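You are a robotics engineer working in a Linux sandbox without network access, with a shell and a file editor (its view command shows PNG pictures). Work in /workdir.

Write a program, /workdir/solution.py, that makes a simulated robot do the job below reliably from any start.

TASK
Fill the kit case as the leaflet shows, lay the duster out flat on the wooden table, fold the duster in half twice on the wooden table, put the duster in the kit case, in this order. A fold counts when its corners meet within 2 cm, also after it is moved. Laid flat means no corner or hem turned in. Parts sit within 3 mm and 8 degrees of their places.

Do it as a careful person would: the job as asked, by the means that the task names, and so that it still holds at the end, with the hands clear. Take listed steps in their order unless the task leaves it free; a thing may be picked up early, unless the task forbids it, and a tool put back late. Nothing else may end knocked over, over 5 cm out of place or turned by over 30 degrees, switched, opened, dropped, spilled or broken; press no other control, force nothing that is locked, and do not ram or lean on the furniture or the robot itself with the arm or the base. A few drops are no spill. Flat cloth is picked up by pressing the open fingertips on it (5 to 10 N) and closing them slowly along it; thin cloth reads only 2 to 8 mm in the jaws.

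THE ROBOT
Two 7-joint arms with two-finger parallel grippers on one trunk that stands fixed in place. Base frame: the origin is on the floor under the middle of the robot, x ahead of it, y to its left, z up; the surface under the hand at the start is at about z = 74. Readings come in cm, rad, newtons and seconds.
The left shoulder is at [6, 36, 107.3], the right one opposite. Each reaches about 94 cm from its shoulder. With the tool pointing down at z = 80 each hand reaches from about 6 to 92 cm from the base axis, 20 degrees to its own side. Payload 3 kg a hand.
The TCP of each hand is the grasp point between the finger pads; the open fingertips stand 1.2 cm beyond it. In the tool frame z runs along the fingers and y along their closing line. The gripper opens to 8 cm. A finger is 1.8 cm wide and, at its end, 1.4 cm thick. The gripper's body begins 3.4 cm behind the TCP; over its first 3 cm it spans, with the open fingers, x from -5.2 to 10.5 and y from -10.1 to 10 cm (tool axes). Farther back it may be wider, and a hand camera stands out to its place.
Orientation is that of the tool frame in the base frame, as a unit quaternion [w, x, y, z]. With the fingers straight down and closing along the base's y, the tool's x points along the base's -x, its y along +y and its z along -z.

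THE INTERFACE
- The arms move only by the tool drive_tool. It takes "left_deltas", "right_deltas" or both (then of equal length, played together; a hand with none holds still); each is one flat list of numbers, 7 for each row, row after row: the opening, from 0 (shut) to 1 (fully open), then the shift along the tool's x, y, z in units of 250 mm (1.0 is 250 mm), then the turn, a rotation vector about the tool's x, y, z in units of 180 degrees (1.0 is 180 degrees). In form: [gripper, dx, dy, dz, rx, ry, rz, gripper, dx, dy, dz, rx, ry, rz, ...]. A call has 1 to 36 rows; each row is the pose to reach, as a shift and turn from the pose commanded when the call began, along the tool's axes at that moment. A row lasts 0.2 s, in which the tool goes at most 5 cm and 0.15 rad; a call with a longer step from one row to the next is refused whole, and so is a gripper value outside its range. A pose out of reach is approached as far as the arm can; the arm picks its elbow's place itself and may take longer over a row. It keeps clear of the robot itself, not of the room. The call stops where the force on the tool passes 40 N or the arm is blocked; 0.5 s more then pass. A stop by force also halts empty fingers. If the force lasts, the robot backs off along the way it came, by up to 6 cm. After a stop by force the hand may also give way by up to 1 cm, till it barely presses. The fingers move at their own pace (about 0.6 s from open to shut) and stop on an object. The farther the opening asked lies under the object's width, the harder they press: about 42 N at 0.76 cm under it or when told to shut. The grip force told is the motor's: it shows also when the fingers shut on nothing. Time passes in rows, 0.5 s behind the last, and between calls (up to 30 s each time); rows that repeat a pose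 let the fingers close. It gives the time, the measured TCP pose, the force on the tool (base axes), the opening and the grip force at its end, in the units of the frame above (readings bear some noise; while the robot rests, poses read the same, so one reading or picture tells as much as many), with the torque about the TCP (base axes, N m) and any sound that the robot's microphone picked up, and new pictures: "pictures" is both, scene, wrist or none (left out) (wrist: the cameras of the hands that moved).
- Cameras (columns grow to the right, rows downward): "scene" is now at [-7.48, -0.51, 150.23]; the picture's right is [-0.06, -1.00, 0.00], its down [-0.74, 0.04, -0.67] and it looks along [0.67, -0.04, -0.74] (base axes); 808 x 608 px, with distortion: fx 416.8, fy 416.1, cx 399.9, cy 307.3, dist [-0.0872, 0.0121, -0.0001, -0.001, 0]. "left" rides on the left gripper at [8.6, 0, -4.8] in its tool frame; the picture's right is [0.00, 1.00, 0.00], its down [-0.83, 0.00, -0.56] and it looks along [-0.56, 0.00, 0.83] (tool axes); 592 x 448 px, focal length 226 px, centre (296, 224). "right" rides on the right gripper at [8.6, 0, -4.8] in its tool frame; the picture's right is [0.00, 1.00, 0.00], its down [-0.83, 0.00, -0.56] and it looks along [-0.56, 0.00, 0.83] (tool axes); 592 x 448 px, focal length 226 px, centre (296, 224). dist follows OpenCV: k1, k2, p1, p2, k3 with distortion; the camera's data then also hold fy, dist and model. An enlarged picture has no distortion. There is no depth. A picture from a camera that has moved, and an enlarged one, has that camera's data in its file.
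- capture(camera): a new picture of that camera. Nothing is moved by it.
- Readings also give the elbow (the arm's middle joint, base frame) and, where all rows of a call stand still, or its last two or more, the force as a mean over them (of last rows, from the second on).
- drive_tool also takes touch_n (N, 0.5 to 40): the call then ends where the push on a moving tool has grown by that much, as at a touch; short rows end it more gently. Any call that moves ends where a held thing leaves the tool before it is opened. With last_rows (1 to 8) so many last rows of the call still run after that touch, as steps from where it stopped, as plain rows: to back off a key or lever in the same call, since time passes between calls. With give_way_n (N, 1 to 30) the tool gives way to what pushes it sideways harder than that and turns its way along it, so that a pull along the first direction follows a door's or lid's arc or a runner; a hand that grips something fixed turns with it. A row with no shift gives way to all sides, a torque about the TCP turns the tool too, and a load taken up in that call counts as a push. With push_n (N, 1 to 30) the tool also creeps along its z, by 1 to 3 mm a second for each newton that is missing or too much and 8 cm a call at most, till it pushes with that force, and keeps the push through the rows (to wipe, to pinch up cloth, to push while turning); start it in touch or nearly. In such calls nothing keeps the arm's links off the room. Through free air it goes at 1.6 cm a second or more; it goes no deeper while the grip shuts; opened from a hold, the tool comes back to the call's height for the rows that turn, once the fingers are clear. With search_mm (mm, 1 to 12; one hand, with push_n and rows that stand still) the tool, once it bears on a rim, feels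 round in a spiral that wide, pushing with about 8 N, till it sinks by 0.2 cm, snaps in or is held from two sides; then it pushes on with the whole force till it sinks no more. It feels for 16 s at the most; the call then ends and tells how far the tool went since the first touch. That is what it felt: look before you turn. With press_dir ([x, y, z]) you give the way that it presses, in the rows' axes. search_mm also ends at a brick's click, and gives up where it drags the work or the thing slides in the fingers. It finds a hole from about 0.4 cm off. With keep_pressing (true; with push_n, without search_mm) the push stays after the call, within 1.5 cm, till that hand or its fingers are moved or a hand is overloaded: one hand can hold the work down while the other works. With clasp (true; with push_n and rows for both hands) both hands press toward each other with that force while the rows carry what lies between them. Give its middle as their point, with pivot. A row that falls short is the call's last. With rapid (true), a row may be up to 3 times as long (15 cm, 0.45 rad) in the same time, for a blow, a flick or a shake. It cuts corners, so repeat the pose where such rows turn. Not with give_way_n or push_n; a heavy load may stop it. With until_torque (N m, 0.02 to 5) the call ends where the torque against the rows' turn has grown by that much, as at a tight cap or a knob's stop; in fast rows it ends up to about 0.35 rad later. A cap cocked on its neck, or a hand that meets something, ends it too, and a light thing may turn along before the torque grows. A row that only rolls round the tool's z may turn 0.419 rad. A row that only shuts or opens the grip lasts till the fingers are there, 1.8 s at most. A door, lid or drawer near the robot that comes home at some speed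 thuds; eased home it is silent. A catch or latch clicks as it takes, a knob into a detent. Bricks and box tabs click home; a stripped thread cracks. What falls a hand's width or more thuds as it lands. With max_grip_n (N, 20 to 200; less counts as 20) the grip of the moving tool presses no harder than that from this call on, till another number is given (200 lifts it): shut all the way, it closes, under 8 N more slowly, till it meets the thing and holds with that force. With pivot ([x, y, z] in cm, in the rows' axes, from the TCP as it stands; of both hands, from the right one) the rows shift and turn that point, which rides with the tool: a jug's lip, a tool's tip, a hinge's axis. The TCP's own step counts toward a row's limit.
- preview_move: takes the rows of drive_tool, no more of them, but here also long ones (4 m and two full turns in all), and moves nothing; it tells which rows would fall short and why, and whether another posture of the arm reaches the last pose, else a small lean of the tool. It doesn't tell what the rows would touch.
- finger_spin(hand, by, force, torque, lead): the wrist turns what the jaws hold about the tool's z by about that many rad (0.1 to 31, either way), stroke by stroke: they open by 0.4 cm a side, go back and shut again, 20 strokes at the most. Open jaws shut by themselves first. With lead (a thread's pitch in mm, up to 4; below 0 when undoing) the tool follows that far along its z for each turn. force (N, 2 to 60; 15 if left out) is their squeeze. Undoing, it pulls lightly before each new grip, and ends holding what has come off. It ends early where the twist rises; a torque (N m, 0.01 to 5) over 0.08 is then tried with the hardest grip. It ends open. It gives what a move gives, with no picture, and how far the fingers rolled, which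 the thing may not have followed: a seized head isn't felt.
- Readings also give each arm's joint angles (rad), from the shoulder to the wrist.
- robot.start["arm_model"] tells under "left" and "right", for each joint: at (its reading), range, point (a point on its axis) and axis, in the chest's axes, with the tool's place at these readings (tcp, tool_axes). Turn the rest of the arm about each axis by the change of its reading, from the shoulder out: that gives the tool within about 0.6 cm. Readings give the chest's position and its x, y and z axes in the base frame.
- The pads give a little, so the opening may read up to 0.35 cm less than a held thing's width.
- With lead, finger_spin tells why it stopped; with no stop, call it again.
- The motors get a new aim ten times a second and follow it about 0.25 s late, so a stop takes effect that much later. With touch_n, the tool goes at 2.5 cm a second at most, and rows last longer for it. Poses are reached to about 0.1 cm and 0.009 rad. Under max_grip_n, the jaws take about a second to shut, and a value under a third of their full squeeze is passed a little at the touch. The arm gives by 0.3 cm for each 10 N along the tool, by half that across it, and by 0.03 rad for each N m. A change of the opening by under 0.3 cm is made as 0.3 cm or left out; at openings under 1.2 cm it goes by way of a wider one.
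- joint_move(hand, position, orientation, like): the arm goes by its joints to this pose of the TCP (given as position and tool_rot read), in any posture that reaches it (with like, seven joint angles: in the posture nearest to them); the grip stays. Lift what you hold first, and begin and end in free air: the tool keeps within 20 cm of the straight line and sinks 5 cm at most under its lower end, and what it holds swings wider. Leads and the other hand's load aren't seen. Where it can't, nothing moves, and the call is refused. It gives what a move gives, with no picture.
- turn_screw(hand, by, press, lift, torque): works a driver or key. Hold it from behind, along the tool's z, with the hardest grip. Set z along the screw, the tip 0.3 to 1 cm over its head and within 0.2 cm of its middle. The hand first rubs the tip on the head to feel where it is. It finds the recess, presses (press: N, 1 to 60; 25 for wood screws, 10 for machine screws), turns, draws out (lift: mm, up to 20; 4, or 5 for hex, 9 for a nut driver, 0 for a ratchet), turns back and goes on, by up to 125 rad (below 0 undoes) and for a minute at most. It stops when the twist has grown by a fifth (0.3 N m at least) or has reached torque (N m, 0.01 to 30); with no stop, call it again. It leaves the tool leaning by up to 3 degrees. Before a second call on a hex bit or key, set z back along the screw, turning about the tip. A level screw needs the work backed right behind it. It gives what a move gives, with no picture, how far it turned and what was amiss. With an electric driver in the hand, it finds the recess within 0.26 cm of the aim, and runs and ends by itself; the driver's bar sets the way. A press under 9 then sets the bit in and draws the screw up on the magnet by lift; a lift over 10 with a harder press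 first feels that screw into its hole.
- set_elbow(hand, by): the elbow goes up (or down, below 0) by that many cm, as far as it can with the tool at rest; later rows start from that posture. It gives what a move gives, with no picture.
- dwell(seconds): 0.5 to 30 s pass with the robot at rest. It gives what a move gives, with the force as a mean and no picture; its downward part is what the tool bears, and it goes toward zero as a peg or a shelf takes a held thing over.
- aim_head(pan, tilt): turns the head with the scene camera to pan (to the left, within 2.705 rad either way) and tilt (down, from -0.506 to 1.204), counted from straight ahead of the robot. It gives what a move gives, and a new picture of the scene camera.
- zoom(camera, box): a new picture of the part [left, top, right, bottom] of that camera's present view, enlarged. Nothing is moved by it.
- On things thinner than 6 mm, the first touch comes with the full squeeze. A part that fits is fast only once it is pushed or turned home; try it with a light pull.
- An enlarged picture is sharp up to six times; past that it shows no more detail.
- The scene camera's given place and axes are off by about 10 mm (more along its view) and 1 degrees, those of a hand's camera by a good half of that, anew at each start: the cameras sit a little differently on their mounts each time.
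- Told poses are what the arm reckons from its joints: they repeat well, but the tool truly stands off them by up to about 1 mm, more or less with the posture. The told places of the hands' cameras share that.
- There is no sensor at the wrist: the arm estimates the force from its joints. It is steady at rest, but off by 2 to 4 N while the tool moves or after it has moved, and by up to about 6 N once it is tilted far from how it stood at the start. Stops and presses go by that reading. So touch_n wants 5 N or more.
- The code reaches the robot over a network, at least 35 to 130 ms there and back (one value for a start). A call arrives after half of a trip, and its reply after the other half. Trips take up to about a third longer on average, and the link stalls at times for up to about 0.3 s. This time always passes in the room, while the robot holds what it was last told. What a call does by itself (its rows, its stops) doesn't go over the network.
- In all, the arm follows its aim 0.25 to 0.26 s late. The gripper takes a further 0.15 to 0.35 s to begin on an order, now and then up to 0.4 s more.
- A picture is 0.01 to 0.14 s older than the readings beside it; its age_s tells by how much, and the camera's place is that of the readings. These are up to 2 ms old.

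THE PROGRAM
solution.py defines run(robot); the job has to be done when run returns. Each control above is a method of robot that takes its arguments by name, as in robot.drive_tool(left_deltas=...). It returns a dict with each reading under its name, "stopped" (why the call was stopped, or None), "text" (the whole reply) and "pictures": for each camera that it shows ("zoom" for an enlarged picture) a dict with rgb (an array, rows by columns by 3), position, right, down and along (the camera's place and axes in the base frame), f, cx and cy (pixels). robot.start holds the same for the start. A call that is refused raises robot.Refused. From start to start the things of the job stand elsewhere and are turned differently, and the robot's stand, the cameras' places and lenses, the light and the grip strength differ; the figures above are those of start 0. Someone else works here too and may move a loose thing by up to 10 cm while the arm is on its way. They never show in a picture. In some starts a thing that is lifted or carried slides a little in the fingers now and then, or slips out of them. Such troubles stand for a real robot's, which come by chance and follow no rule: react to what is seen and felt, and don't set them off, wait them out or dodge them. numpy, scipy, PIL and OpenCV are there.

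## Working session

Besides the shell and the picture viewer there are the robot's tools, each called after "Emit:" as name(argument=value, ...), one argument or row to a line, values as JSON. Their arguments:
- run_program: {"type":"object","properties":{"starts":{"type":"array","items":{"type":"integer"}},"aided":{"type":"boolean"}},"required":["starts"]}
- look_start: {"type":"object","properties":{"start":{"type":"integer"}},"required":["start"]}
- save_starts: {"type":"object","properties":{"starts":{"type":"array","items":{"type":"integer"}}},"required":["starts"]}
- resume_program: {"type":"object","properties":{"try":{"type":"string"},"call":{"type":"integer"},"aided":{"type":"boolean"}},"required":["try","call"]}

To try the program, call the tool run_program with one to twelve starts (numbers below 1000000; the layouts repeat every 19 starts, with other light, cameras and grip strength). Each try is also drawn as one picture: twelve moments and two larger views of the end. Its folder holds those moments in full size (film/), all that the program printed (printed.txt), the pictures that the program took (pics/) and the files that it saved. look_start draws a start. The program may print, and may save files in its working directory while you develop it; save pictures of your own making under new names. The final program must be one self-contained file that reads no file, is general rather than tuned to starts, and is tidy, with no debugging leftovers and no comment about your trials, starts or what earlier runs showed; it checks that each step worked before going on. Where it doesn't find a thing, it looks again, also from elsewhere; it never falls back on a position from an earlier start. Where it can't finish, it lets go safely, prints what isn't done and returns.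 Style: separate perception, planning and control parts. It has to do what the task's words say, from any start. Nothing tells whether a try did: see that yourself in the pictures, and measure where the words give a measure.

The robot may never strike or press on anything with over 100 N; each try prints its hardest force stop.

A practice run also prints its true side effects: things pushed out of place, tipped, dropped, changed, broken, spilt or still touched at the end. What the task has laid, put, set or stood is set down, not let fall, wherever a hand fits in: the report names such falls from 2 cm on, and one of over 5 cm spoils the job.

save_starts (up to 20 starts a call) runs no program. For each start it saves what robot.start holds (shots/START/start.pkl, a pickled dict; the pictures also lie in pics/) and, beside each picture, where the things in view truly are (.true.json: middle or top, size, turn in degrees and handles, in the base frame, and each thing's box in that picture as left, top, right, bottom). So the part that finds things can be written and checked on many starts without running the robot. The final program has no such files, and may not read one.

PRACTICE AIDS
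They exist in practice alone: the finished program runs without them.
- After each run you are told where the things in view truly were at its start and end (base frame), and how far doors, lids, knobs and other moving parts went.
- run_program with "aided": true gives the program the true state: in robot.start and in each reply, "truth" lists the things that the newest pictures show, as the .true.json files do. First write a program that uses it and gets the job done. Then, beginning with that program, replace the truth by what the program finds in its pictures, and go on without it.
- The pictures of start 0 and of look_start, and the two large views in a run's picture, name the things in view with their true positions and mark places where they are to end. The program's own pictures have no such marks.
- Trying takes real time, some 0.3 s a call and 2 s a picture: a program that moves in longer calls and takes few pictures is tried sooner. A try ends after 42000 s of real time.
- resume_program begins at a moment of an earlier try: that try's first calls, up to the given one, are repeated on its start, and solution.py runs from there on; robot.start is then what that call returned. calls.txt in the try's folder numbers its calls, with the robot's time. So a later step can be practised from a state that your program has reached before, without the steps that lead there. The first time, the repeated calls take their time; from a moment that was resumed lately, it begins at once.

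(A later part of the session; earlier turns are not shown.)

```bash
cd /workdir; mkdir -p dev; cat > dev/base.py <<'EOF'
import numpy as np, cv2, pickle, time
from scipy.spatial.transform import Rotation as Rot

def quat_to_R(q):
    return Rot.from_quat([q[1], q[2], q[3], q[0]]).as_matrix()
def R_to_quat(R):
    x, y, z, w = Rot.from_matrix(R).as_quat(); return [w, x, y, z]
DOWN = np.diag([-1., 1., -1.])
def rz(a): return Rot.from_euler('z', a, degrees=True).as_matrix()
def ry(a): return Rot.from_euler('y', a, degrees=True).as_matrix()
def rx(a): return Rot.from_euler('x', a, degrees=True).as_matrix()

class Bot:
    def __init__(s, robot):
        s.r = robot; s.st = dict(robot.start); s.grip = {'left': 1., 'right': 1.}
    def upd(s, rep):
        s.st.update(rep); s.rep = rep; return rep
    def pos(s, h): return np.array(s.st[h + '_position'], float)
    def rot(s, h): return quat_to_R(s.st[h + '_tool_rot'])
    def go(s, step=4., **tg):
        kw = {k: tg.pop(k) for k in list(tg) if k not in ('left', 'right')}
        n = 1
        for h, (p, R, g) in tg.items():
            R = s.rot(h) if R is None else R
            n = max(n, np.linalg.norm(np.array(p) - s.pos(h)) / step, Rot.from_matrix(s.rot(h).T @ R).magnitude() / .13)
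        n = int(np.ceil(n))
        if n > 34:
            mid = {}
            for h, (p, R, g) in tg.items():
                R = s.rot(h) if R is None else R
                mid[h] = ((np.array(p) + s.pos(h)) / 2, s.rot(h) @ Rot.from_rotvec(Rot.from_matrix(s.rot(h).T @ R).as_rotvec() / 2).as_matrix(), g)
            s.go(step, **mid, **kw)
            return s.go(step, **tg, **kw)
        args = {}
        for h, (p, R, g) in tg.items():
            R0 = s.rot(h); R = R0 if R is None else R
            if g is not None: s.grip[h] = g
            d = R0.T @ (np.array(p) - s.pos(h)) / 25; w = Rot.from_matrix(R0.T @ R).as_rotvec() / np.pi
            args[h + '_deltas'] = [float(v) for k in range(1, n + 1) for v in (s.grip[h], *(d * k / n), *(w * k / n))]
        rep = s.upd(s.r.drive_tool(**args, **kw))
        if rep['stopped']: print('STOP', rep['stopped'])
        return rep
EOF
cat > dev/e1.py <<'EOF'
def run(robot):
    b = Bot(robot)
    rep = b.go(left=((45, 45, 110), DOWN, 1), right=((40, -45, 112), DOWN, 1), pictures='both')
    print(rep['text'])
    z = robot.zoom(camera='scene', box=[345, 140, 530, 275]); print(z['text'])
    print({k: v for k, v in z['pictures']['zoom'].items() if k != 'rgb'}, z['pictures']['zoom']['rgb'].shape)
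    robot.zoom(camera='scene', box=[430, 160, 520, 225])
    robot.zoom(camera='scene', box=[430, 205, 520, 270])
    robot.zoom(camera='scene', box=[350, 160, 440, 225])
    robot.zoom(camera='scene', box=[350, 205, 440, 270])
    robot.zoom(camera='scene', box=[460, 220, 670, 390])
    robot.zoom(camera='scene', box=[220, 265, 330, 355])
    rep = b.go(right=((62, -34, 98), DOWN, 1), pictures='wrist')
    robot.zoom(camera='right', box=[190, 100, 410, 260])
    rep = b.go(right=((62, -15, 105), ry(-20) @ DOWN, 1), pictures='both')
    print(rep['text'])
    print(robot.preview_move(right_deltas=[1, 0.5, 0, 0, 0, 0, 0])['text'])
EOF
cat dev/base.py dev/e1.py > solution.py
```

```text
(no output)
```

Emit:
run_program(
  starts=[0],
  aided=true,
)

```text
start 0: the program ran to its end; ended at 9 s after 12 calls; force stops 0; side effects: none; picture: runs/002_start0/film.png
truly, at the start (base frame, cm): contact fluid bottle middle [50.6, -56.9, 78.3], turned -3.0 degrees; swab tube middle [69.2, -50.6, 78.3], turned 2.0 degrees; polish tin middle [42.2, -56.1, 76.8], turned 97.0 degrees; dust brush middle [64.4, -53.1, 77.8], turned -86.0 degrees; cleaning cartridge middle [83.7, -44.5, 77.3], turned -151.0 degrees; duster middle [63.3, 26.4, 76.1], its own corners [[58.1, 19.7, 74.2], [51.3, 28.1, 74.8], [67.1, 22.5, 79.4], [64.8, 20.5, 74.1]], 21% lying open; wooden table top [70.0, -6.5, 74.0], turned 90.0 degrees; kit case top [50.7, -34.0, 74.4], turned 90.0 degrees; leaflet middle [87.5, -15.6, 87.3], turned -93.0 degrees; kit case middle [55.0, -34.0, 76.0], turned -90.0 degrees
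truly, at the end (base frame, cm): contact fluid bottle middle [50.6, -56.9, 78.3], turned -3.0 degrees; swab tube middle [69.2, -50.6, 78.3], turned 2.0 degrees; polish tin middle [42.2, -56.1, 76.8], turned 97.0 degrees; dust brush middle [64.4, -53.1, 77.8], turned -86.0 degrees; cleaning cartridge middle [83.7, -44.5, 77.3], turned -151.0 degrees; duster middle [63.3, 26.4, 76.1], its own corners [[58.1, 19.7, 74.2], [51.3, 28.1, 74.8], [67.1, 22.5, 79.4], [64.8, 20.5, 74.1]], 21% lying open; wooden table top [70.0, -6.5, 74.0], turned 90.0 degrees; kit case top [50.7, -34.0, 74.4], turned 90.0 degrees; leaflet middle [87.5, -15.6, 87.3], turned -93.0 degrees; kit case middle [55.0, -34.0, 76.0], turned -90.0 degrees; grey supply plug middle [56.0, 60.9, 74.6], turned 180.0 degrees; grey supply plug middle [66.0, 58.9, 74.6], turned 180.0 degrees
time: 3.4
left_position: [44.99, 45.0, 109.92]
left_tool_rot: [0.0, 0.0, 1.0, -0.001]
left_ft_force: [-2.2, -0.6, 0.2]
left_ft_torque: [0.11, -0.3, 0.09]
left_gripper_width: 8.0
left_gripper_force: 0.1
left_joint angles: [0.063, -0.49, -0.26, 2.473, -0.133, 1.148, -0.113]
left_elbow: [-1.71, 38.61, 138.92]
right_position: [39.96, -45.01, 112.02]
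right_tool_rot: [0.0, -0.001, 1.0, 0.0]
right_ft_force: [1.0, 0.6, 0.2]
right_ft_torque: [0.01, 0.08, -0.06]
right_gripper_width: 8.0
right_gripper_force: 0.0
right_joint angles: [-0.147, -0.654, -0.096, 2.553, -0.063, 1.243, -0.204]
right_elbow: [-6.69, -34.91, 137.38]
left joints allow a turn about the tool's z of: [4.363, -3.316]
right joints allow a turn about the tool's z of: [3.316, -4.363]
chest position: [-0.03, 0.01, 107.3]
chest axes: [[1.0, 0.0001, 0.0001], [-0.0001, 1.0, -0.0001], [-0.0001, 0.0001, 1.0]]
head pan, tilt: [-0.056, 0.831]
4.28 times; it has an f, cx and cy of its own
{'position': array([ -7.48,  -0.51, 150.23]), 'right': array([-0.0562, -0.9984,  0.    ]), 'down': array([-0.7371,  0.0415, -0.6745]), 'along': array([ 0.6735, -0.0379, -0.7382]), 'f': 1782.8, 'cx': 237.8, 'cy': 740.7, 'age_s': 0.038} (609, 808, 3)
time: 9.0
left_position: [44.97, 45.03, 109.96]
left_tool_rot: [-0.001, 0.0, 1.0, 0.0]
left_ft_force: [0.4, -2.8, 2.9]
left_ft_torque: [0.37, 0.0, -0.08]
left_gripper_width: 8.0
left_gripper_force: 0.1
left_joint angles: [0.063, -0.492, -0.26, 2.473, -0.134, 1.15, -0.113]
left_elbow: [-1.71, 38.61, 138.92]
right_position: [62.08, -14.92, 104.97]
right_tool_rot: [0.174, 0.002, 0.985, -0.001]
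right_ft_force: [-0.7, -1.1, 1.2]
right_ft_torque: [0.06, -0.19, -0.03]
right_gripper_width: 8.0
right_gripper_force: 0.0
right_joint angles: [0.185, 0.042, 0.194, 2.18, -0.239, 0.609, 0.555]
right_elbow: [15.01, -32.69, 138.5]
right joints allow a turn about the tool's z of: [1.396, -4.189]
chest position: [-0.03, 0.02, 107.3]
chest axes: [[1.0, 0.0001, 0.0001], [-0.0001, 1.0, -0.0001], [-0.0001, 0.0001, 1.0]]
head pan, tilt: [-0.056, 0.831]
every row is in reach
```

```bash
cd /workdir; ls -R runs/002_start0 | head -70; cat runs/002_start0/calls.txt
```

```text
runs/002_start0:
calls.txt
film
film.png
pics
printed.txt
solution.py

runs/002_start0/film:
00_0s.png
01_0s.png
02_3s.png
03_3s.png
04_3s.png
05_3s.png
06_9s.png
07_9s.png
08_9s.png
09_9s.png
10_9s.png
11_9s.png

runs/002_start0/pics:
000_left.json
000_left.png
000_right.json
000_right.png
000_scene.json
000_scene.png
001_left.json
001_left.png
001_right.json
001_right.png
001_scene.json
001_scene.png
002_zoom.json
002_zoom.png
003_zoom.json
003_zoom.png
004_zoom.json
004_zoom.png
005_zoom.json
005_zoom.png
006_zoom.json
006_zoom.png
007_zoom.json
007_zoom.png
008_zoom.json
008_zoom.png
009_right.json
009_right.png
010_zoom.json
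010_zoom.png
011_right.json
011_right.png
011_scene.json
011_scene.png
1 3.4 s drive_tool
2 3.5 s zoom
3 3.6 s zoom
4 3.7 s zoom
5 3.8 s zoom
6 3.9 s zoom
7 4.0 s zoom
8 4.1 s zoom
9 7.0 s drive_tool
10 7.1 s zoom
11 9.0 s drive_tool
12 9.1 s preview_move
```

View /workdir/runs/002_start0/pics/002_zoom.png

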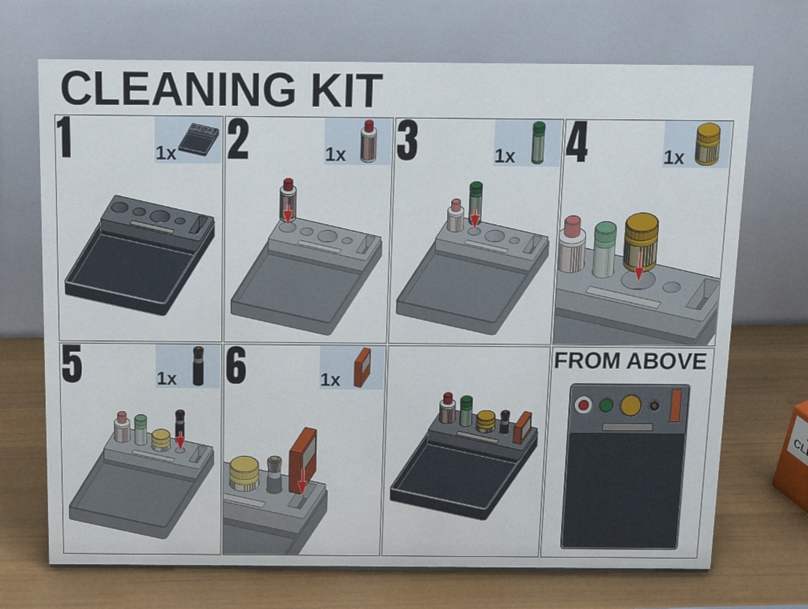

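View /workdir/runs/002_start0/pics/004_zoom.png

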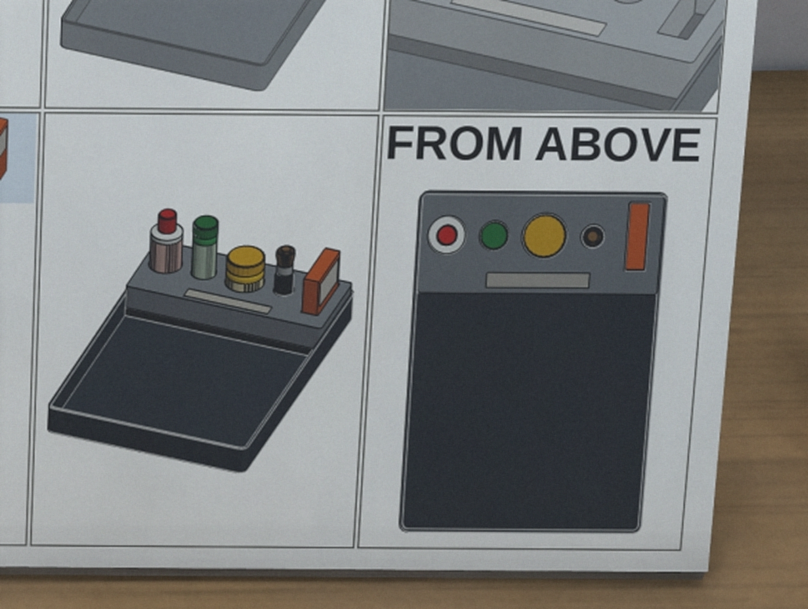

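View /workdir/runs/002_start0/pics/007_zoom.png

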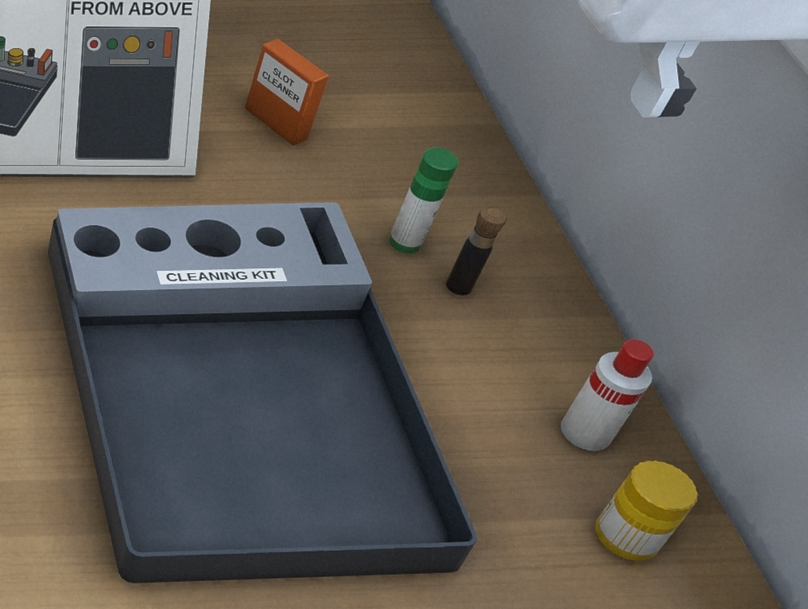

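View /workdir/runs/002_start0/pics/008_zoom.png

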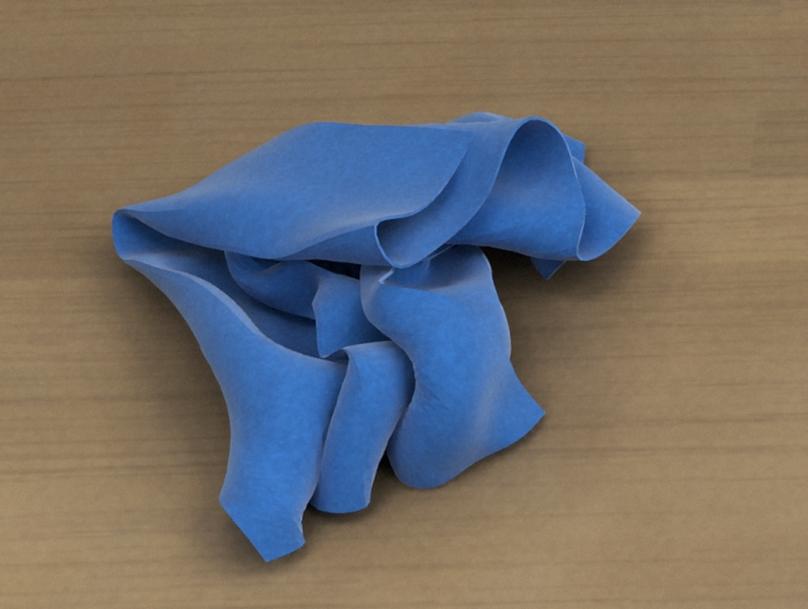

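View /workdir/runs/002_start0/pics/010_zoom.png

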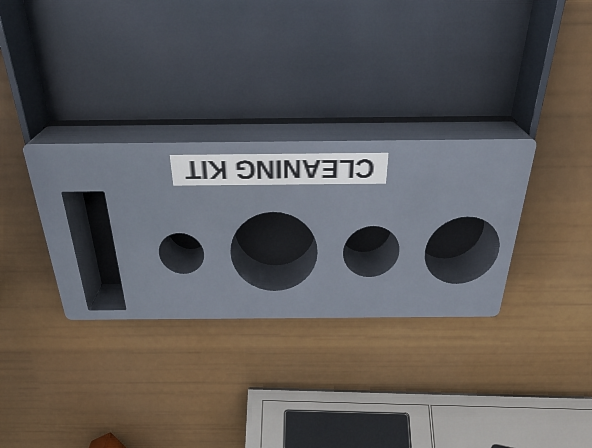

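```bash
cd /workdir; cat > dev/e2.py <<'EOF'
def duster(rep):
    for t in rep.get('truth', []) if isinstance(rep.get('truth'), list) else rep.get('truth', {}).get('things', []):
        if t['name'] == 'duster': return t
def run(robot):
    b = Bot(robot)
    t0 = time.time()
    print(type(robot.start['truth']))
    rep = b.go(left=((63, 26, 95), DOWN, 1), right=((55, -45, 100), rz(-90) @ DOWN, 1), pictures='both')
    print(duster(rep), time.time() - t0)
    rep = b.go(right=((62, -47, 90), rz(-90) @ DOWN, 1), pictures='both')
    robot.zoom(camera='right', box=[246, 130, 396, 300])
    b.go(right=((50, -40, 105), DOWN, 1))
    rep = b.go(left=((63, 26, 80), DOWN, .6), pictures='wrist')
    rep = b.go(left=((63, 26, 74), DOWN, .6), touch_n=6, pictures='wrist')
    print(rep['text'], time.time() - t0)
    rep = b.upd(robot.drive_tool(left_deltas=[v for g in np.linspace(.55, 0, 10) for v in (g, 0, 0, 0, 0, 0, 0)], pictures='wrist'))
    b.grip['left'] = 0
    print(rep['text'], time.time() - t0)
    rep = b.go(left=((60, 15, 115), DOWN, 0), step=3, pictures='both')
    print(rep['text'], duster(rep), time.time() - t0)
    robot.dwell(seconds=2)
    rep = robot.capture(camera='scene')
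    print(duster(rep), time.time() - t0)
    rep = b.go(right=((50, -20, 95), rz(90) @ ry(-60) @ DOWN, 1), pictures='both')
    print(rep['text'], duster(rep), time.time() - t0)
EOF
cat dev/base.py dev/e2.py > solution.py
```

```text
(no output)
```

Emit:
run_program(
  starts=[0],
  aided=true,
)

```text
start 0: the program ran to its end; ended at 25 s after 11 calls; force stops 0; side effects: duster is still touched; picture: runs/003_start0/film.png
truly, at the start (base frame, cm): contact fluid bottle middle [50.6, -56.9, 78.3], turned -3.0 degrees; swab tube middle [69.2, -50.6, 78.3], turned 2.0 degrees; polish tin middle [42.2, -56.1, 76.8], turned 97.0 degrees; dust brush middle [64.4, -53.1, 77.8], turned -86.0 degrees; cleaning cartridge middle [83.7, -44.5, 77.3], turned -151.0 degrees; duster middle [63.3, 26.4, 76.1], its own corners [[58.1, 19.7, 74.2], [51.3, 28.1, 74.8], [67.1, 22.5, 79.4], [64.8, 20.5, 74.1]], 21% lying open; wooden table top [70.0, -6.5, 74.0], turned 90.0 degrees; kit case top [50.7, -34.0, 74.4], turned 90.0 degrees; leaflet middle [87.5, -15.6, 87.3], turned -93.0 degrees; kit case middle [55.0, -34.0, 76.0], turned -90.0 degrees
truly, at the end (base frame, cm): contact fluid bottle middle [50.6, -56.9, 78.3], turned -3.0 degrees; swab tube middle [69.2, -50.6, 78.3], turned 2.0 degrees; polish tin middle [42.2, -56.1, 76.8], turned 97.0 degrees; dust brush middle [64.4, -53.1, 77.8], turned -86.0 degrees; cleaning cartridge middle [83.7, -44.5, 77.3], turned -151.0 degrees; duster middle [61.1, 15.2, 104.7], its own corners [[60.4, 9.3, 108.0], [63.9, 18.0, 85.2], [64.7, 15.0, 116.8], [57.5, 14.3, 102.2]], 10% lying open; wooden table top [70.0, -6.5, 74.0], turned 90.0 degrees; kit case top [50.7, -34.0, 74.4], turned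 90.0 degrees; kit case middle [55.0, -34.0, 76.0], turned -90.0 degrees; leaflet middle [87.5, -15.6, 87.3], turned -93.0 degrees
l_rot: [0.002, 0.001, 1.0, -0.001]
left_ft_force: [-1.8, -2.0, 0.6]
left_ft_torque: [0.26, 0.09, 0.11]
left_gripper_width: 0.49
left_gripper_force: 42.1
left_joint angles: [0.321, 0.049, 0.052, 1.803, -0.002, 1.285, 0.372]
left_elbow: [15.09, 32.51, 138.48]
right_position: [50.07, -39.96, 105.04]
right_tool_rot: [0.002, -0.002, 1.0, -0.001]
right_ft_force: [0.3, -0.1, 0.7]
right_ft_torque: [-0.03, 0.01, -0.14]
right_gripper_width: 8.0
right_gripper_force: 0.0
right_joint angles: [-0.251, -0.298, 0.155, 2.447, 0.052, 0.986, -0.134]
right_elbow: [4.9, -34.4, 139.89]
left joints allow a turn about the tool's z of: [4.014, -1.571]
chest position: [0.0, 0.01, 107.3]
chest axes: [[1.0, 0.0, -0.0002], [0.0, 1.0, 0.0], [0.0002, 0.0, 1.0]]
head pan, tilt: [-0.056, 0.831] {'name': 'duster', 'centre': [61.0, 14.9, 104.7], 'corners': [[53.5, 14.1, 94.1], [56.1, 9.1, 105.8], [66.1, 11.3, 108.0], [62.9, 19.8, 98.3]], 'top_z': 116.8, 'own_corners': [[60.4, 9.4, 107.9], [63.5, 17.2, 85.1], [64.7, 14.9, 116.7], [57.5, 14.0, 102.2]], 'lies_open': 0.1} 65.3212378025055
{'name': 'duster', 'centre': [61.1, 15.2, 104.7], 'corners': [[53.7, 14.9, 94.1], [56.3, 9.4, 105.5], [66.1, 11.3, 108.0], [63.1, 20.3, 96.7]], 'top_z': 116.8, 'own_corners': [[60.4, 9.2, 108.0], [63.9, 17.9, 85.2], [64.7, 15.0, 116.8], [57.6, 14.3, 102.2]], 'lies_open': 0.1} 77.36939358711243
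time: 24.6
left_position: [59.88, 15.02, 115.04]
left_tool_rot: [0.002, 0.0, 1.0, -0.002]
left_ft_force: [-1.2, -1.3, 0.9]
left_ft_torque: [0.15, -0.06, -0.02]
left_gripper_width: 0.49
left_gripper_force: 42.0
left_joint angles: [0.319, 0.049, 0.052, 1.805, -0.002, 1.285, 0.372]
left_elbow: [15.09, 32.51, 138.48]
right_position: [49.99, -20.04, 95.03]
right_tool_rot: [-0.354, 0.612, -0.611, -0.355]
right_ft_force: [-0.2, -1.5, 0.3]
right_ft_torque: [0.11, 0.06, 0.11]
right_gripper_width: 8.0
right_gripper_force: 0.1
right_joint angles: [0.278, 0.061, -0.243, 2.482, 1.293, 1.141, -2.473]
right_elbow: [16.09, -35.19, 138.29]
right joints allow a turn about the tool's z of: [4.538, -1.047]
chest position: [-0.04, -0.01, 107.3]
chest axes: [[1.0, 0.0, 0.0002], [0.0, 1.0, 0.0001], [-0.0002, -0.0001, 1.0]]
head pan, tilt: [-0.056, 0.831] {'name': 'duster', 'centre': [61.1, 15.2, 104.7], 'corners': [[53.8, 14.9, 94.1], [56.3, 9.4, 105.6], [66.0, 11.3, 108.0], [63.0, 20.4, 96.7]], 'top_z': 116.8, 'own_corners': [[60.4, 9.3, 108.0], [64.0, 18.1, 85.2], [64.7, 15.0, 116.7], [57.6, 14.4, 102.2]], 'lies_open': 0.1} 93.3312566280365
```

```bash
cd /workdir; ls runs/*/pics | tail -40 | grep png
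```

```text
011_right.png
011_scene.png
000_left.png
000_right.png
000_scene.png
001_left.png
001_right.png
001_scene.png
002_right.png
002_scene.png
003_zoom.png
005_left.png
006_left.png
008_left.png
009_left.png
009_scene.png
011_scene.png
012_right.png
012_scene.png
```

```bash
cd /workdir; cat runs/003_start0/printed.txt | grep -v joint | head -70; cat > dev/mont.py <<'EOF'
import sys, cv2, numpy as np
# usage: mont.py out cols width files...
out, cols, w = sys.argv[1], int(sys.argv[2]), int(sys.argv[3])
ims = []
for f in sys.argv[4:]:
    im = cv2.imread(f)
    h = int(w * .7568)
    s = min(w / im.shape[1], h / im.shape[0])
    im = cv2.resize(im, None, fx=s, fy=s, interpolation=cv2.INTER_AREA if s < 1 else cv2.INTER_CUBIC)
    c = np.zeros((h, w, 3), np.uint8); c[:im.shape[0], :im.shape[1]] = im[:h, :w]
    p = f.split('/')
    cv2.putText(c, (p[1] + ' ' if len(p) > 2 else '') + p[-1][:-4], (5, 15), 0, .5, (0, 255, 255), 1)
    ims.append(c)
while len(ims) % cols: ims.append(np.zeros_like(ims[0]))
cv2.imwrite(out, np.vstack([np.hstack(ims[k:k + cols]) for k in range(0, len(ims), cols)]))
EOF
P=runs/003_start0/pics; python3 dev/mont.py v/a.png 3 592 $P/001_left.png $P/002_right.png $P/003_zoom.png $P/005_left.png $P/006_left.png $P/008_left.png $P/009_left.png $P/012_scene.png $P/012_right.png
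```

```text
<class 'list'>
{'name': 'duster', 'centre': [63.3, 26.4, 76.1], 'corners': [[51.3, 28.1, 74.8], [65.8, 17.2, 75.7], [71.8, 19.9, 74.3], [66.7, 36.3, 76.2]], 'top_z': 80.1, 'own_corners': [[58.1, 19.7, 74.2], [51.3, 28.1, 74.8], [67.1, 22.5, 79.4], [64.8, 20.5, 74.1]], 'lies_open': 0.21} 4.729353666305542
STOP stopped in row 2 (left hand): the force on the tool changed by as much as was asked; the commanded pose now lies on the row's line, as far along as the tool got
time: 11.7
left_position: [62.98, 26.01, 76.64]
left_tool_rot: [-0.001, 0.0, 1.0, 0.001]
left_ft_force: [-2.0, -1.1, -1.9]
left_ft_torque: [0.18, -0.18, -0.06]
left_gripper_width: 4.8
left_gripper_force: 0.1
left_elbow: [30.52, 31.39, 128.3]
right_position: [50.04, -39.98, 105.04]
right_tool_rot: [0.002, -0.001, 1.0, -0.001]
right_ft_force: [0.0, 0.7, 1.5]
right_ft_torque: [-0.13, -0.03, -0.13]
right_gripper_width: 8.0
right_gripper_force: 0.0
right_elbow: [4.9, -34.4, 139.89]
chest position: [-0.04, 0.0, 107.3]
chest axes: [[1.0, 0.0, 0.0002], [0.0, 1.0, 0.0], [-0.0002, 0.0, 1.0]]
head pan, tilt: [-0.056, 0.831]
stopped in row 2 (left hand): the force on the tool changed by as much as was asked; the commanded pose now lies on the row's line, as far along as the tool got 26.583203554153442
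time: 15.1
left_position: [63.02, 26.01, 76.62]
left_tool_rot: [0.0, 0.001, 1.0, 0.0]
left_ft_force: [-1.8, -0.3, -1.9]
left_mean force: [-1.93, -0.75, -2.02]
left_ft_torque: [0.0, -0.26, 0.12]
left_gripper_width: 0.49
left_gripper_force: 41.8
left_elbow: [30.6, 31.41, 128.28]
right_position: [50.05, -39.97, 105.04]
right_tool_rot: [0.002, -0.002, 1.0, -0.001]
right_ft_force: [0.2, 0.8, 1.5]
right_mean force: [0.32, 0.76, 1.57]
right_ft_torque: [-0.13, -0.01, -0.13]
right_gripper_width: 8.0
right_gripper_force: 0.0
right_elbow: [4.9, -34.4, 139.89]
chest position: [-0.02, 0.0, 107.3]
chest axes: [[1.0, 0.0, 0.0], [0.0, 1.0, 0.0], [0.0, 0.0, 1.0]]
head pan, tilt: [-0.056, 0.831] 44.59636402130127
time: 18.5
left_position: [59.9, 14.97, 115.02]
left_tool_rot: [0.002, 0.001, 1.0, -0.001]
left_ft_force: [-1.8, -2.0, 0.6]
left_ft_torque: [0.26, 0.09, 0.11]
left_gripper_width: 0.49
left_gripper_force: 42.1
left_elbow: [15.09, 32.51, 138.48]
right_position: [50.07, -39.96, 105.04]
right_tool_rot: [0.002, -0.002, 1.0, -0.001]
right_ft_force: [0.3, -0.1, 0.7]
right_ft_torque: [-0.03, 0.01, -0.14]
right_gripper_width: 8.0
right_gripper_force: 0.0
right_elbow: [4.9, -34.4, 139.89]
chest position: [0.0, 0.01, 107.3]
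chest axes: [[1.0, 0.0, -0.0002], [0.0, 1.0, 0.0], [0.0002, 0.0, 1.0]]
head pan, tilt: [-0.056, 0.831] {'name': 'duster', 'centre': [61.0, 14.9, 104.7], 'corners': [[53.5, 14.1, 94.1], [56.1, 9.1, 105.8], [66.1, 11.3, 108.0], [62.9, 19.8, 98.3]], 'top_z': 116.8, 'own_corners': [[60.4, 9.4, 107.9], [63.5, 17.2, 85.1], [64.7, 14.9, 116.7], [57.5, 14.0, 102.2]], 'lies_open': 0.1} 65.3212378025055
{'name': 'duster', 'centre': [61.1, 15.2, 104.7], 'corners': [[53.7, 14.9, 94.1], [56.3, 9.4, 105.5], [66.1, 11.3, 108.0], [63.1, 20.3, 96.7]], 'top_z': 116.8, 'own_corners': [[60.4, 9.2, 108.0], [63.9, 17.9, 85.2], [64.7, 15.0, 116.8], [57.6, 14.3, 102.2]], 'lies_open': 0.1} 77.36939358711243
time: 24.6
left_position: [59.88, 15.02, 115.04]
left_tool_rot: [0.002, 0.0, 1.0, -0.002]
left_ft_force: [-1.2, -1.3, 0.9]
left_ft_torque: [0.15, -0.06, -0.02]
left_gripper_width: 0.49
left_gripper_force: 42.0
left_elbow: [15.09, 32.51, 138.48]
right_position: [49.99, -20.04, 95.03]
```

View /workdir/v/a.png

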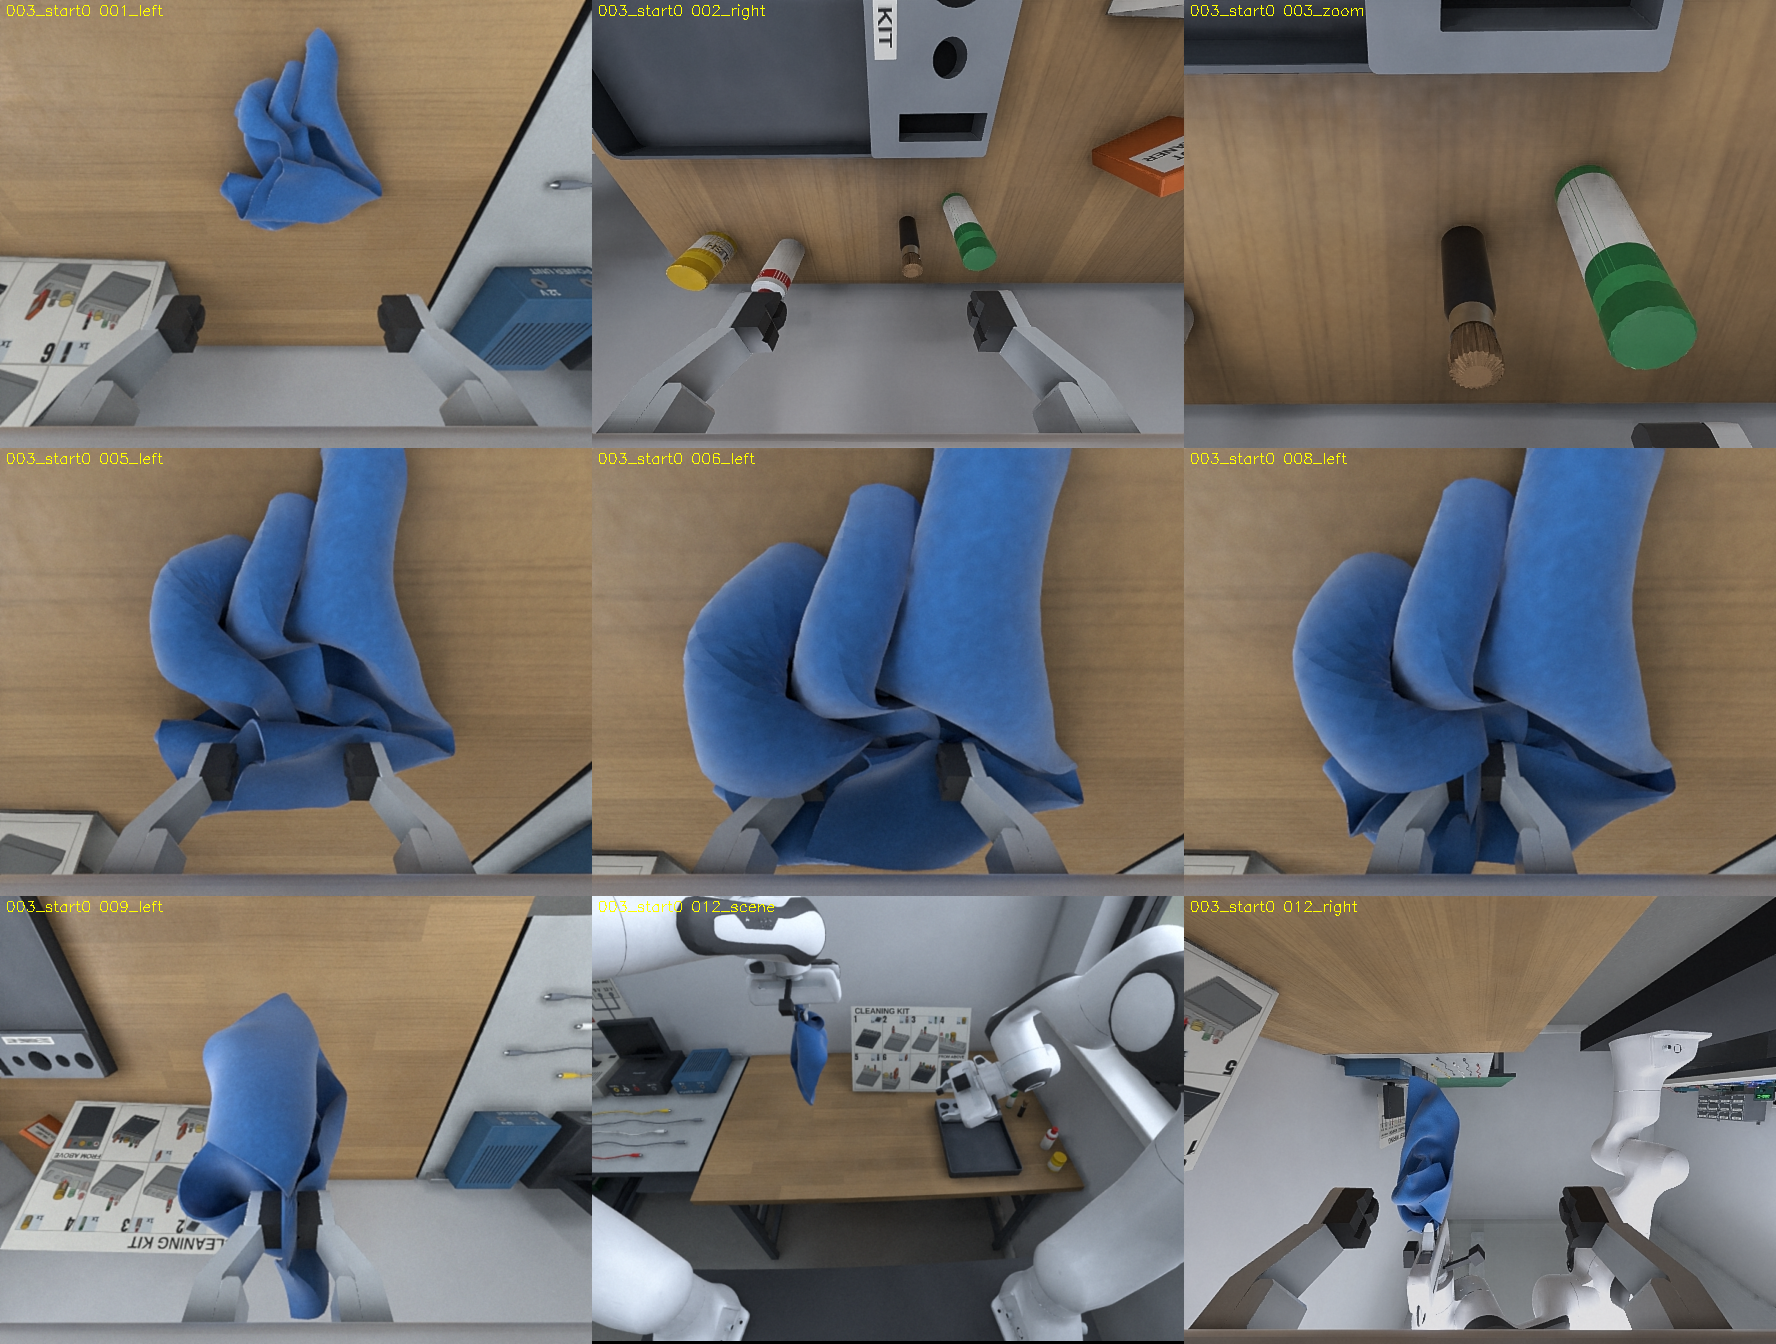

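```bash
cd /workdir; cat > dev/cam.py <<'EOF'
import numpy as np, cv2, json, pickle
def load(path):
    d = json.load(open(path[:-4] + '.json'))
    d = {k: (np.array(v) if isinstance(v, list) else v) for k, v in d.items()}
    d['rgb'] = cv2.imread(path)[..., ::-1].copy()
    return d
def proj(c, P):
    P = np.asarray(P, float) - c['position']
    z = P @ c['along']; x = P @ c['right'] / z; y = P @ c['down'] / z
    if 'dist' in c:
        k1, k2, p1, p2, k3 = c['dist']; r2 = x * x + y * y
        s = 1 + k1 * r2 + k2 * r2 ** 2 + k3 * r2 ** 3
        x, y = x * s + 2 * p1 * x * y + p2 * (r2 + 2 * x * x), y * s + p1 * (r2 + 2 * y * y) + 2 * p2 * x * y
    return np.stack([c['f'] * x + c['cx'], c.get('fy', c['f']) * y + c['cy']], -1)
def ortho(c, x0, x1, y0, y1, z, res):
    X, Y = np.meshgrid(np.arange(x1, x0, -res), np.arange(y1, y0, -res), indexing='ij')
    uv = proj(c, np.stack([X, Y, np.full_like(X, z)], -1)).astype(np.float32) - .5
    return cv2.remap(c['rgb'], uv[..., 0], uv[..., 1], cv2.INTER_CUBIC)
def truth(i):
    th = {}
    for c in ('scene', 'left', 'right'):
        for t in json.load(open(f'/workdir/shots/{i}/pics/000_{c}.true.json'))['things']:
            th[t['name'] + ('_top' if 'top' in t else '')] = t
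    return th
EOF
python3 - <<'EOF'
import sys; sys.path.insert(0,'dev')
from cam import *
ims=[]
for i in range(19):
    c=load(f'shots/{i}/pics/000_scene.png'); t=truth(i)['duster']
    u,v=proj(c,t['centre']).astype(int)
    im=cv2.resize(c['rgb'][v-50:v+50,u-55:u+55,::-1],None,fx=3.2,fy=3.2,interpolation=cv2.INTER_CUBIC)
    for k,p in enumerate(t['own_corners']):
        q=((proj(c,p)-[u-55,v-50])*3.2).astype(int)
        cv2.circle(im,tuple(map(int,q)),4,(0,0,255),1); cv2.putText(im,f'{k}:{p[2]-74:.1f}',(int(q[0])+4,int(q[1])),0,.45,(0,255,255),1)
    cv2.putText(im,str(i),(5,20),0,.7,(255,255,255),2)
    ims.append(im)
ims.append(ims[0]*0)
cv2.imwrite('v/a.png',np.vstack([np.hstack(ims[k:k+5]) for k in range(0,20,5)]))
EOF
```

```text
(no output)
```

View /workdir/v/a.png

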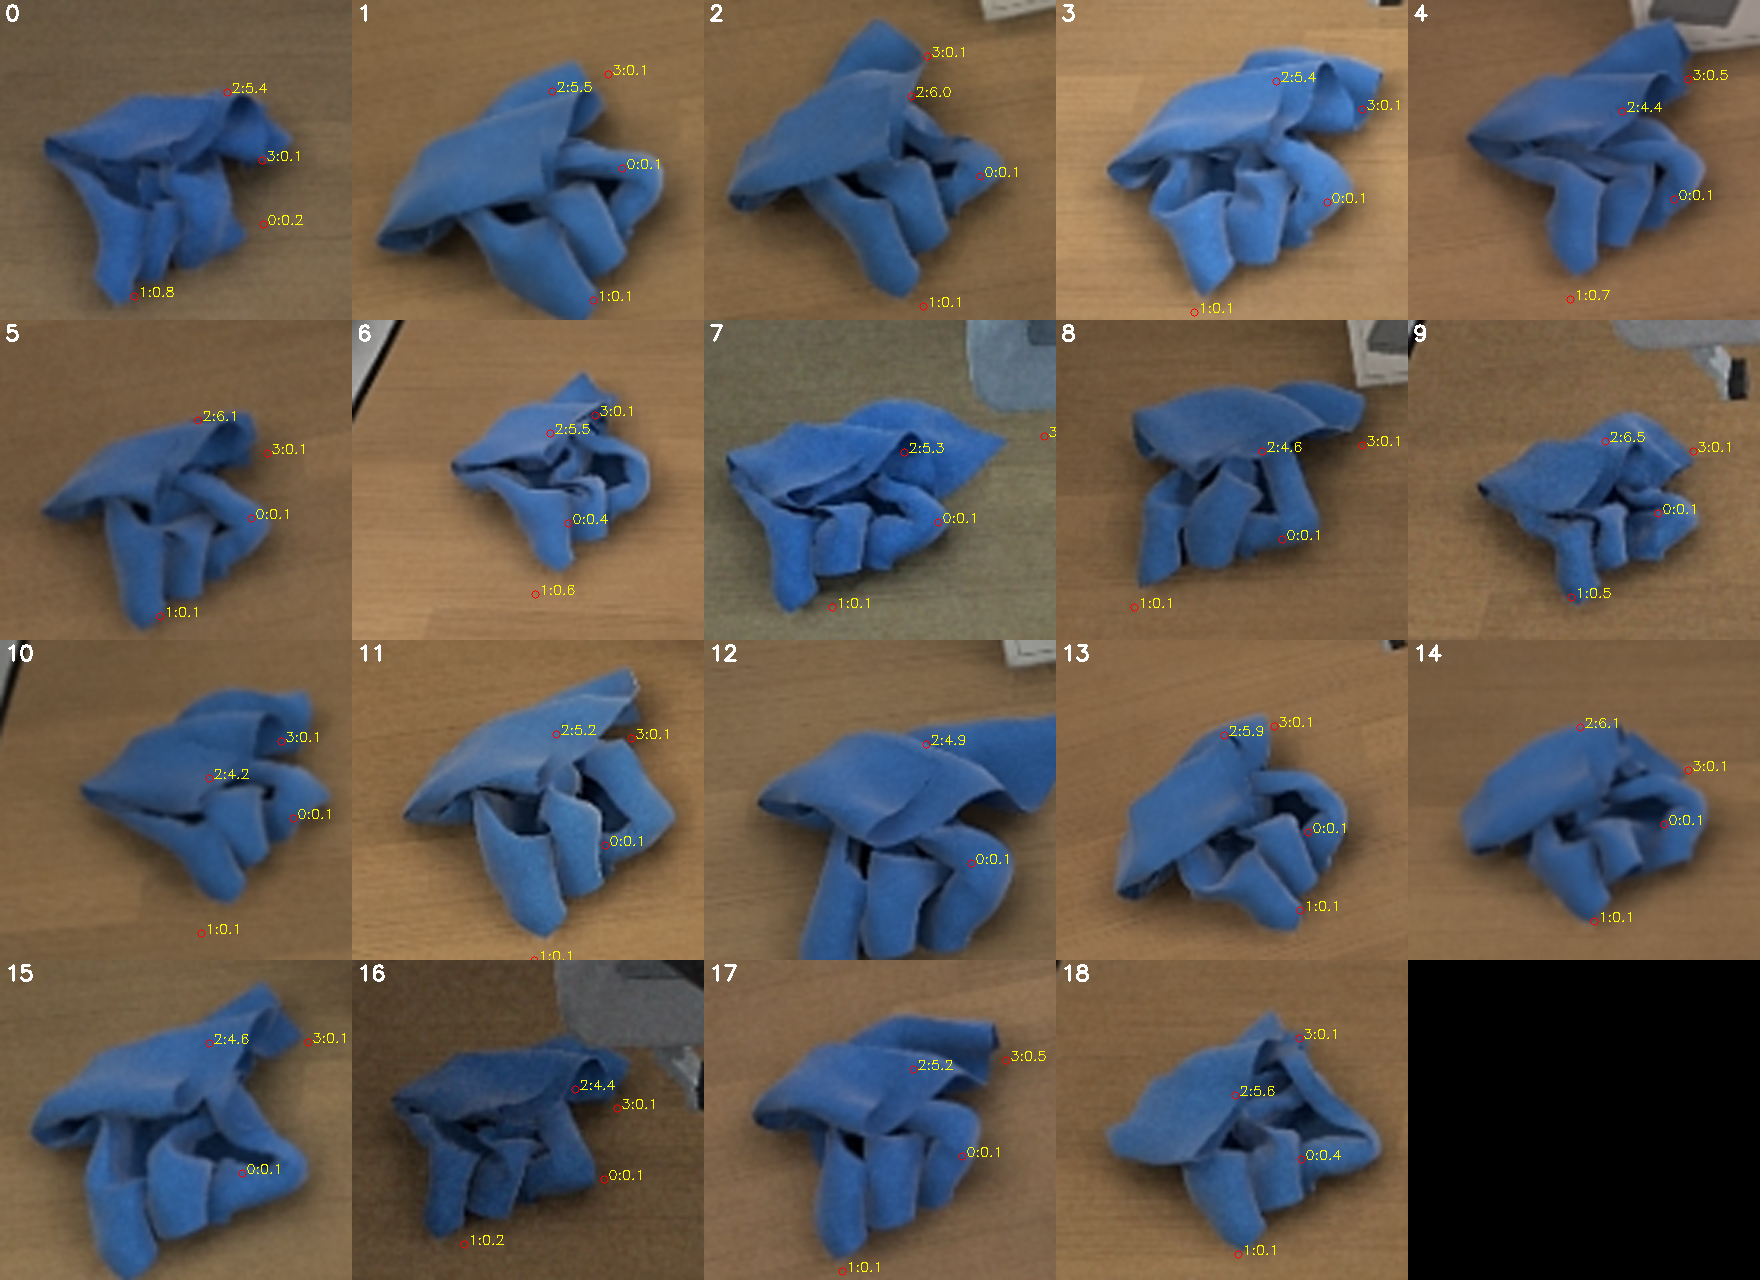

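```bash
cd /workdir; cat >> dev/base.py <<'EOF'

def thing(rep, name):
    for t in rep.get('truth', []):
        if t['name'] == name: return t
def brief(b, h):
    return f"t={b.st['time']} {h} pos={b.st[h+'_position']} F={b.st[h+'_ft_force']} w={b.st[h+'_gripper_width']}"
def pinch(b, h, p, R, op=.5, push=7, rows=10):
    b.go(**{h: (np.r_[p[:2], 84], R, op)})
    b.go(**{h: (np.r_[p[:2], 76.5], R, op)})
    b.upd(b.r.drive_tool(**{h + '_deltas': [op, 0, 0, 0, 0, 0, 0] * 5}, push_n=push, pictures='wrist'))
    print('pressed', brief(b, h))
    b.upd(b.r.drive_tool(**{h + '_deltas': [v for g in list(np.linspace(op, 0, rows)) + [0] for v in (g, 0, 0, 0, 0, 0, 0)]}, push_n=push, pictures='wrist'))
    b.grip[h] = 0
    print('shut', brief(b, h))
def show(b, tag):
    t = thing(b.r.capture(camera='scene'), 'duster')
    print(tag, t and (t['own_corners'], t['lies_open'], t['top_z']))
    return t
EOF
cat > dev/e3.py <<'EOF'
def run(robot):
    b = Bot(robot)
    t0 = time.time()
    tab = np.array(thing(robot.start, 'wooden table')['top'])
    b.go(left=((45, 40, 108), DOWN, 1), right=((40, -40, 108), DOWN, 1))
    t = show(b, 'start')
    c = np.array(t['own_corners'][1]); d = np.array(t['centre']) - c; d[2] = 0; d /= np.linalg.norm(d)
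    pinch(b, 'left', c + d * 1.5, DOWN)
    b.go(left=((tab[0] - 15, tab[1] + 35, 125), DOWN, 0), step=3, pictures='wrist')
    t = show(b, 'hung'); print(brief(b, 'left'))
    for a in (60, -60):
        b.go(left=((tab[0] - 15, tab[1] + 35, 125), rz(a) @ DOWN, 0))
        show(b, 'turned')
    b.go(left=((tab[0] - 15, tab[1] + 0, 120), DOWN, 0))
    b.go(left=((tab[0] - 15, tab[1] + 15, 92), DOWN, 0), step=2.5)
    b.go(left=((tab[0] - 15, tab[1] + 48, 77), DOWN, 0), step=2.5)
    b.go(left=((tab[0] - 15, tab[1] + 48, 77), DOWN, .5))
    b.go(left=((tab[0] - 12, tab[1] + 30, 112), ry(25) @ DOWN, 1), pictures='wrist')
    show(b, 'laid'); print(time.time() - t0)
EOF
cat dev/base.py dev/e3.py > solution.py
```

```text
(no output)
```

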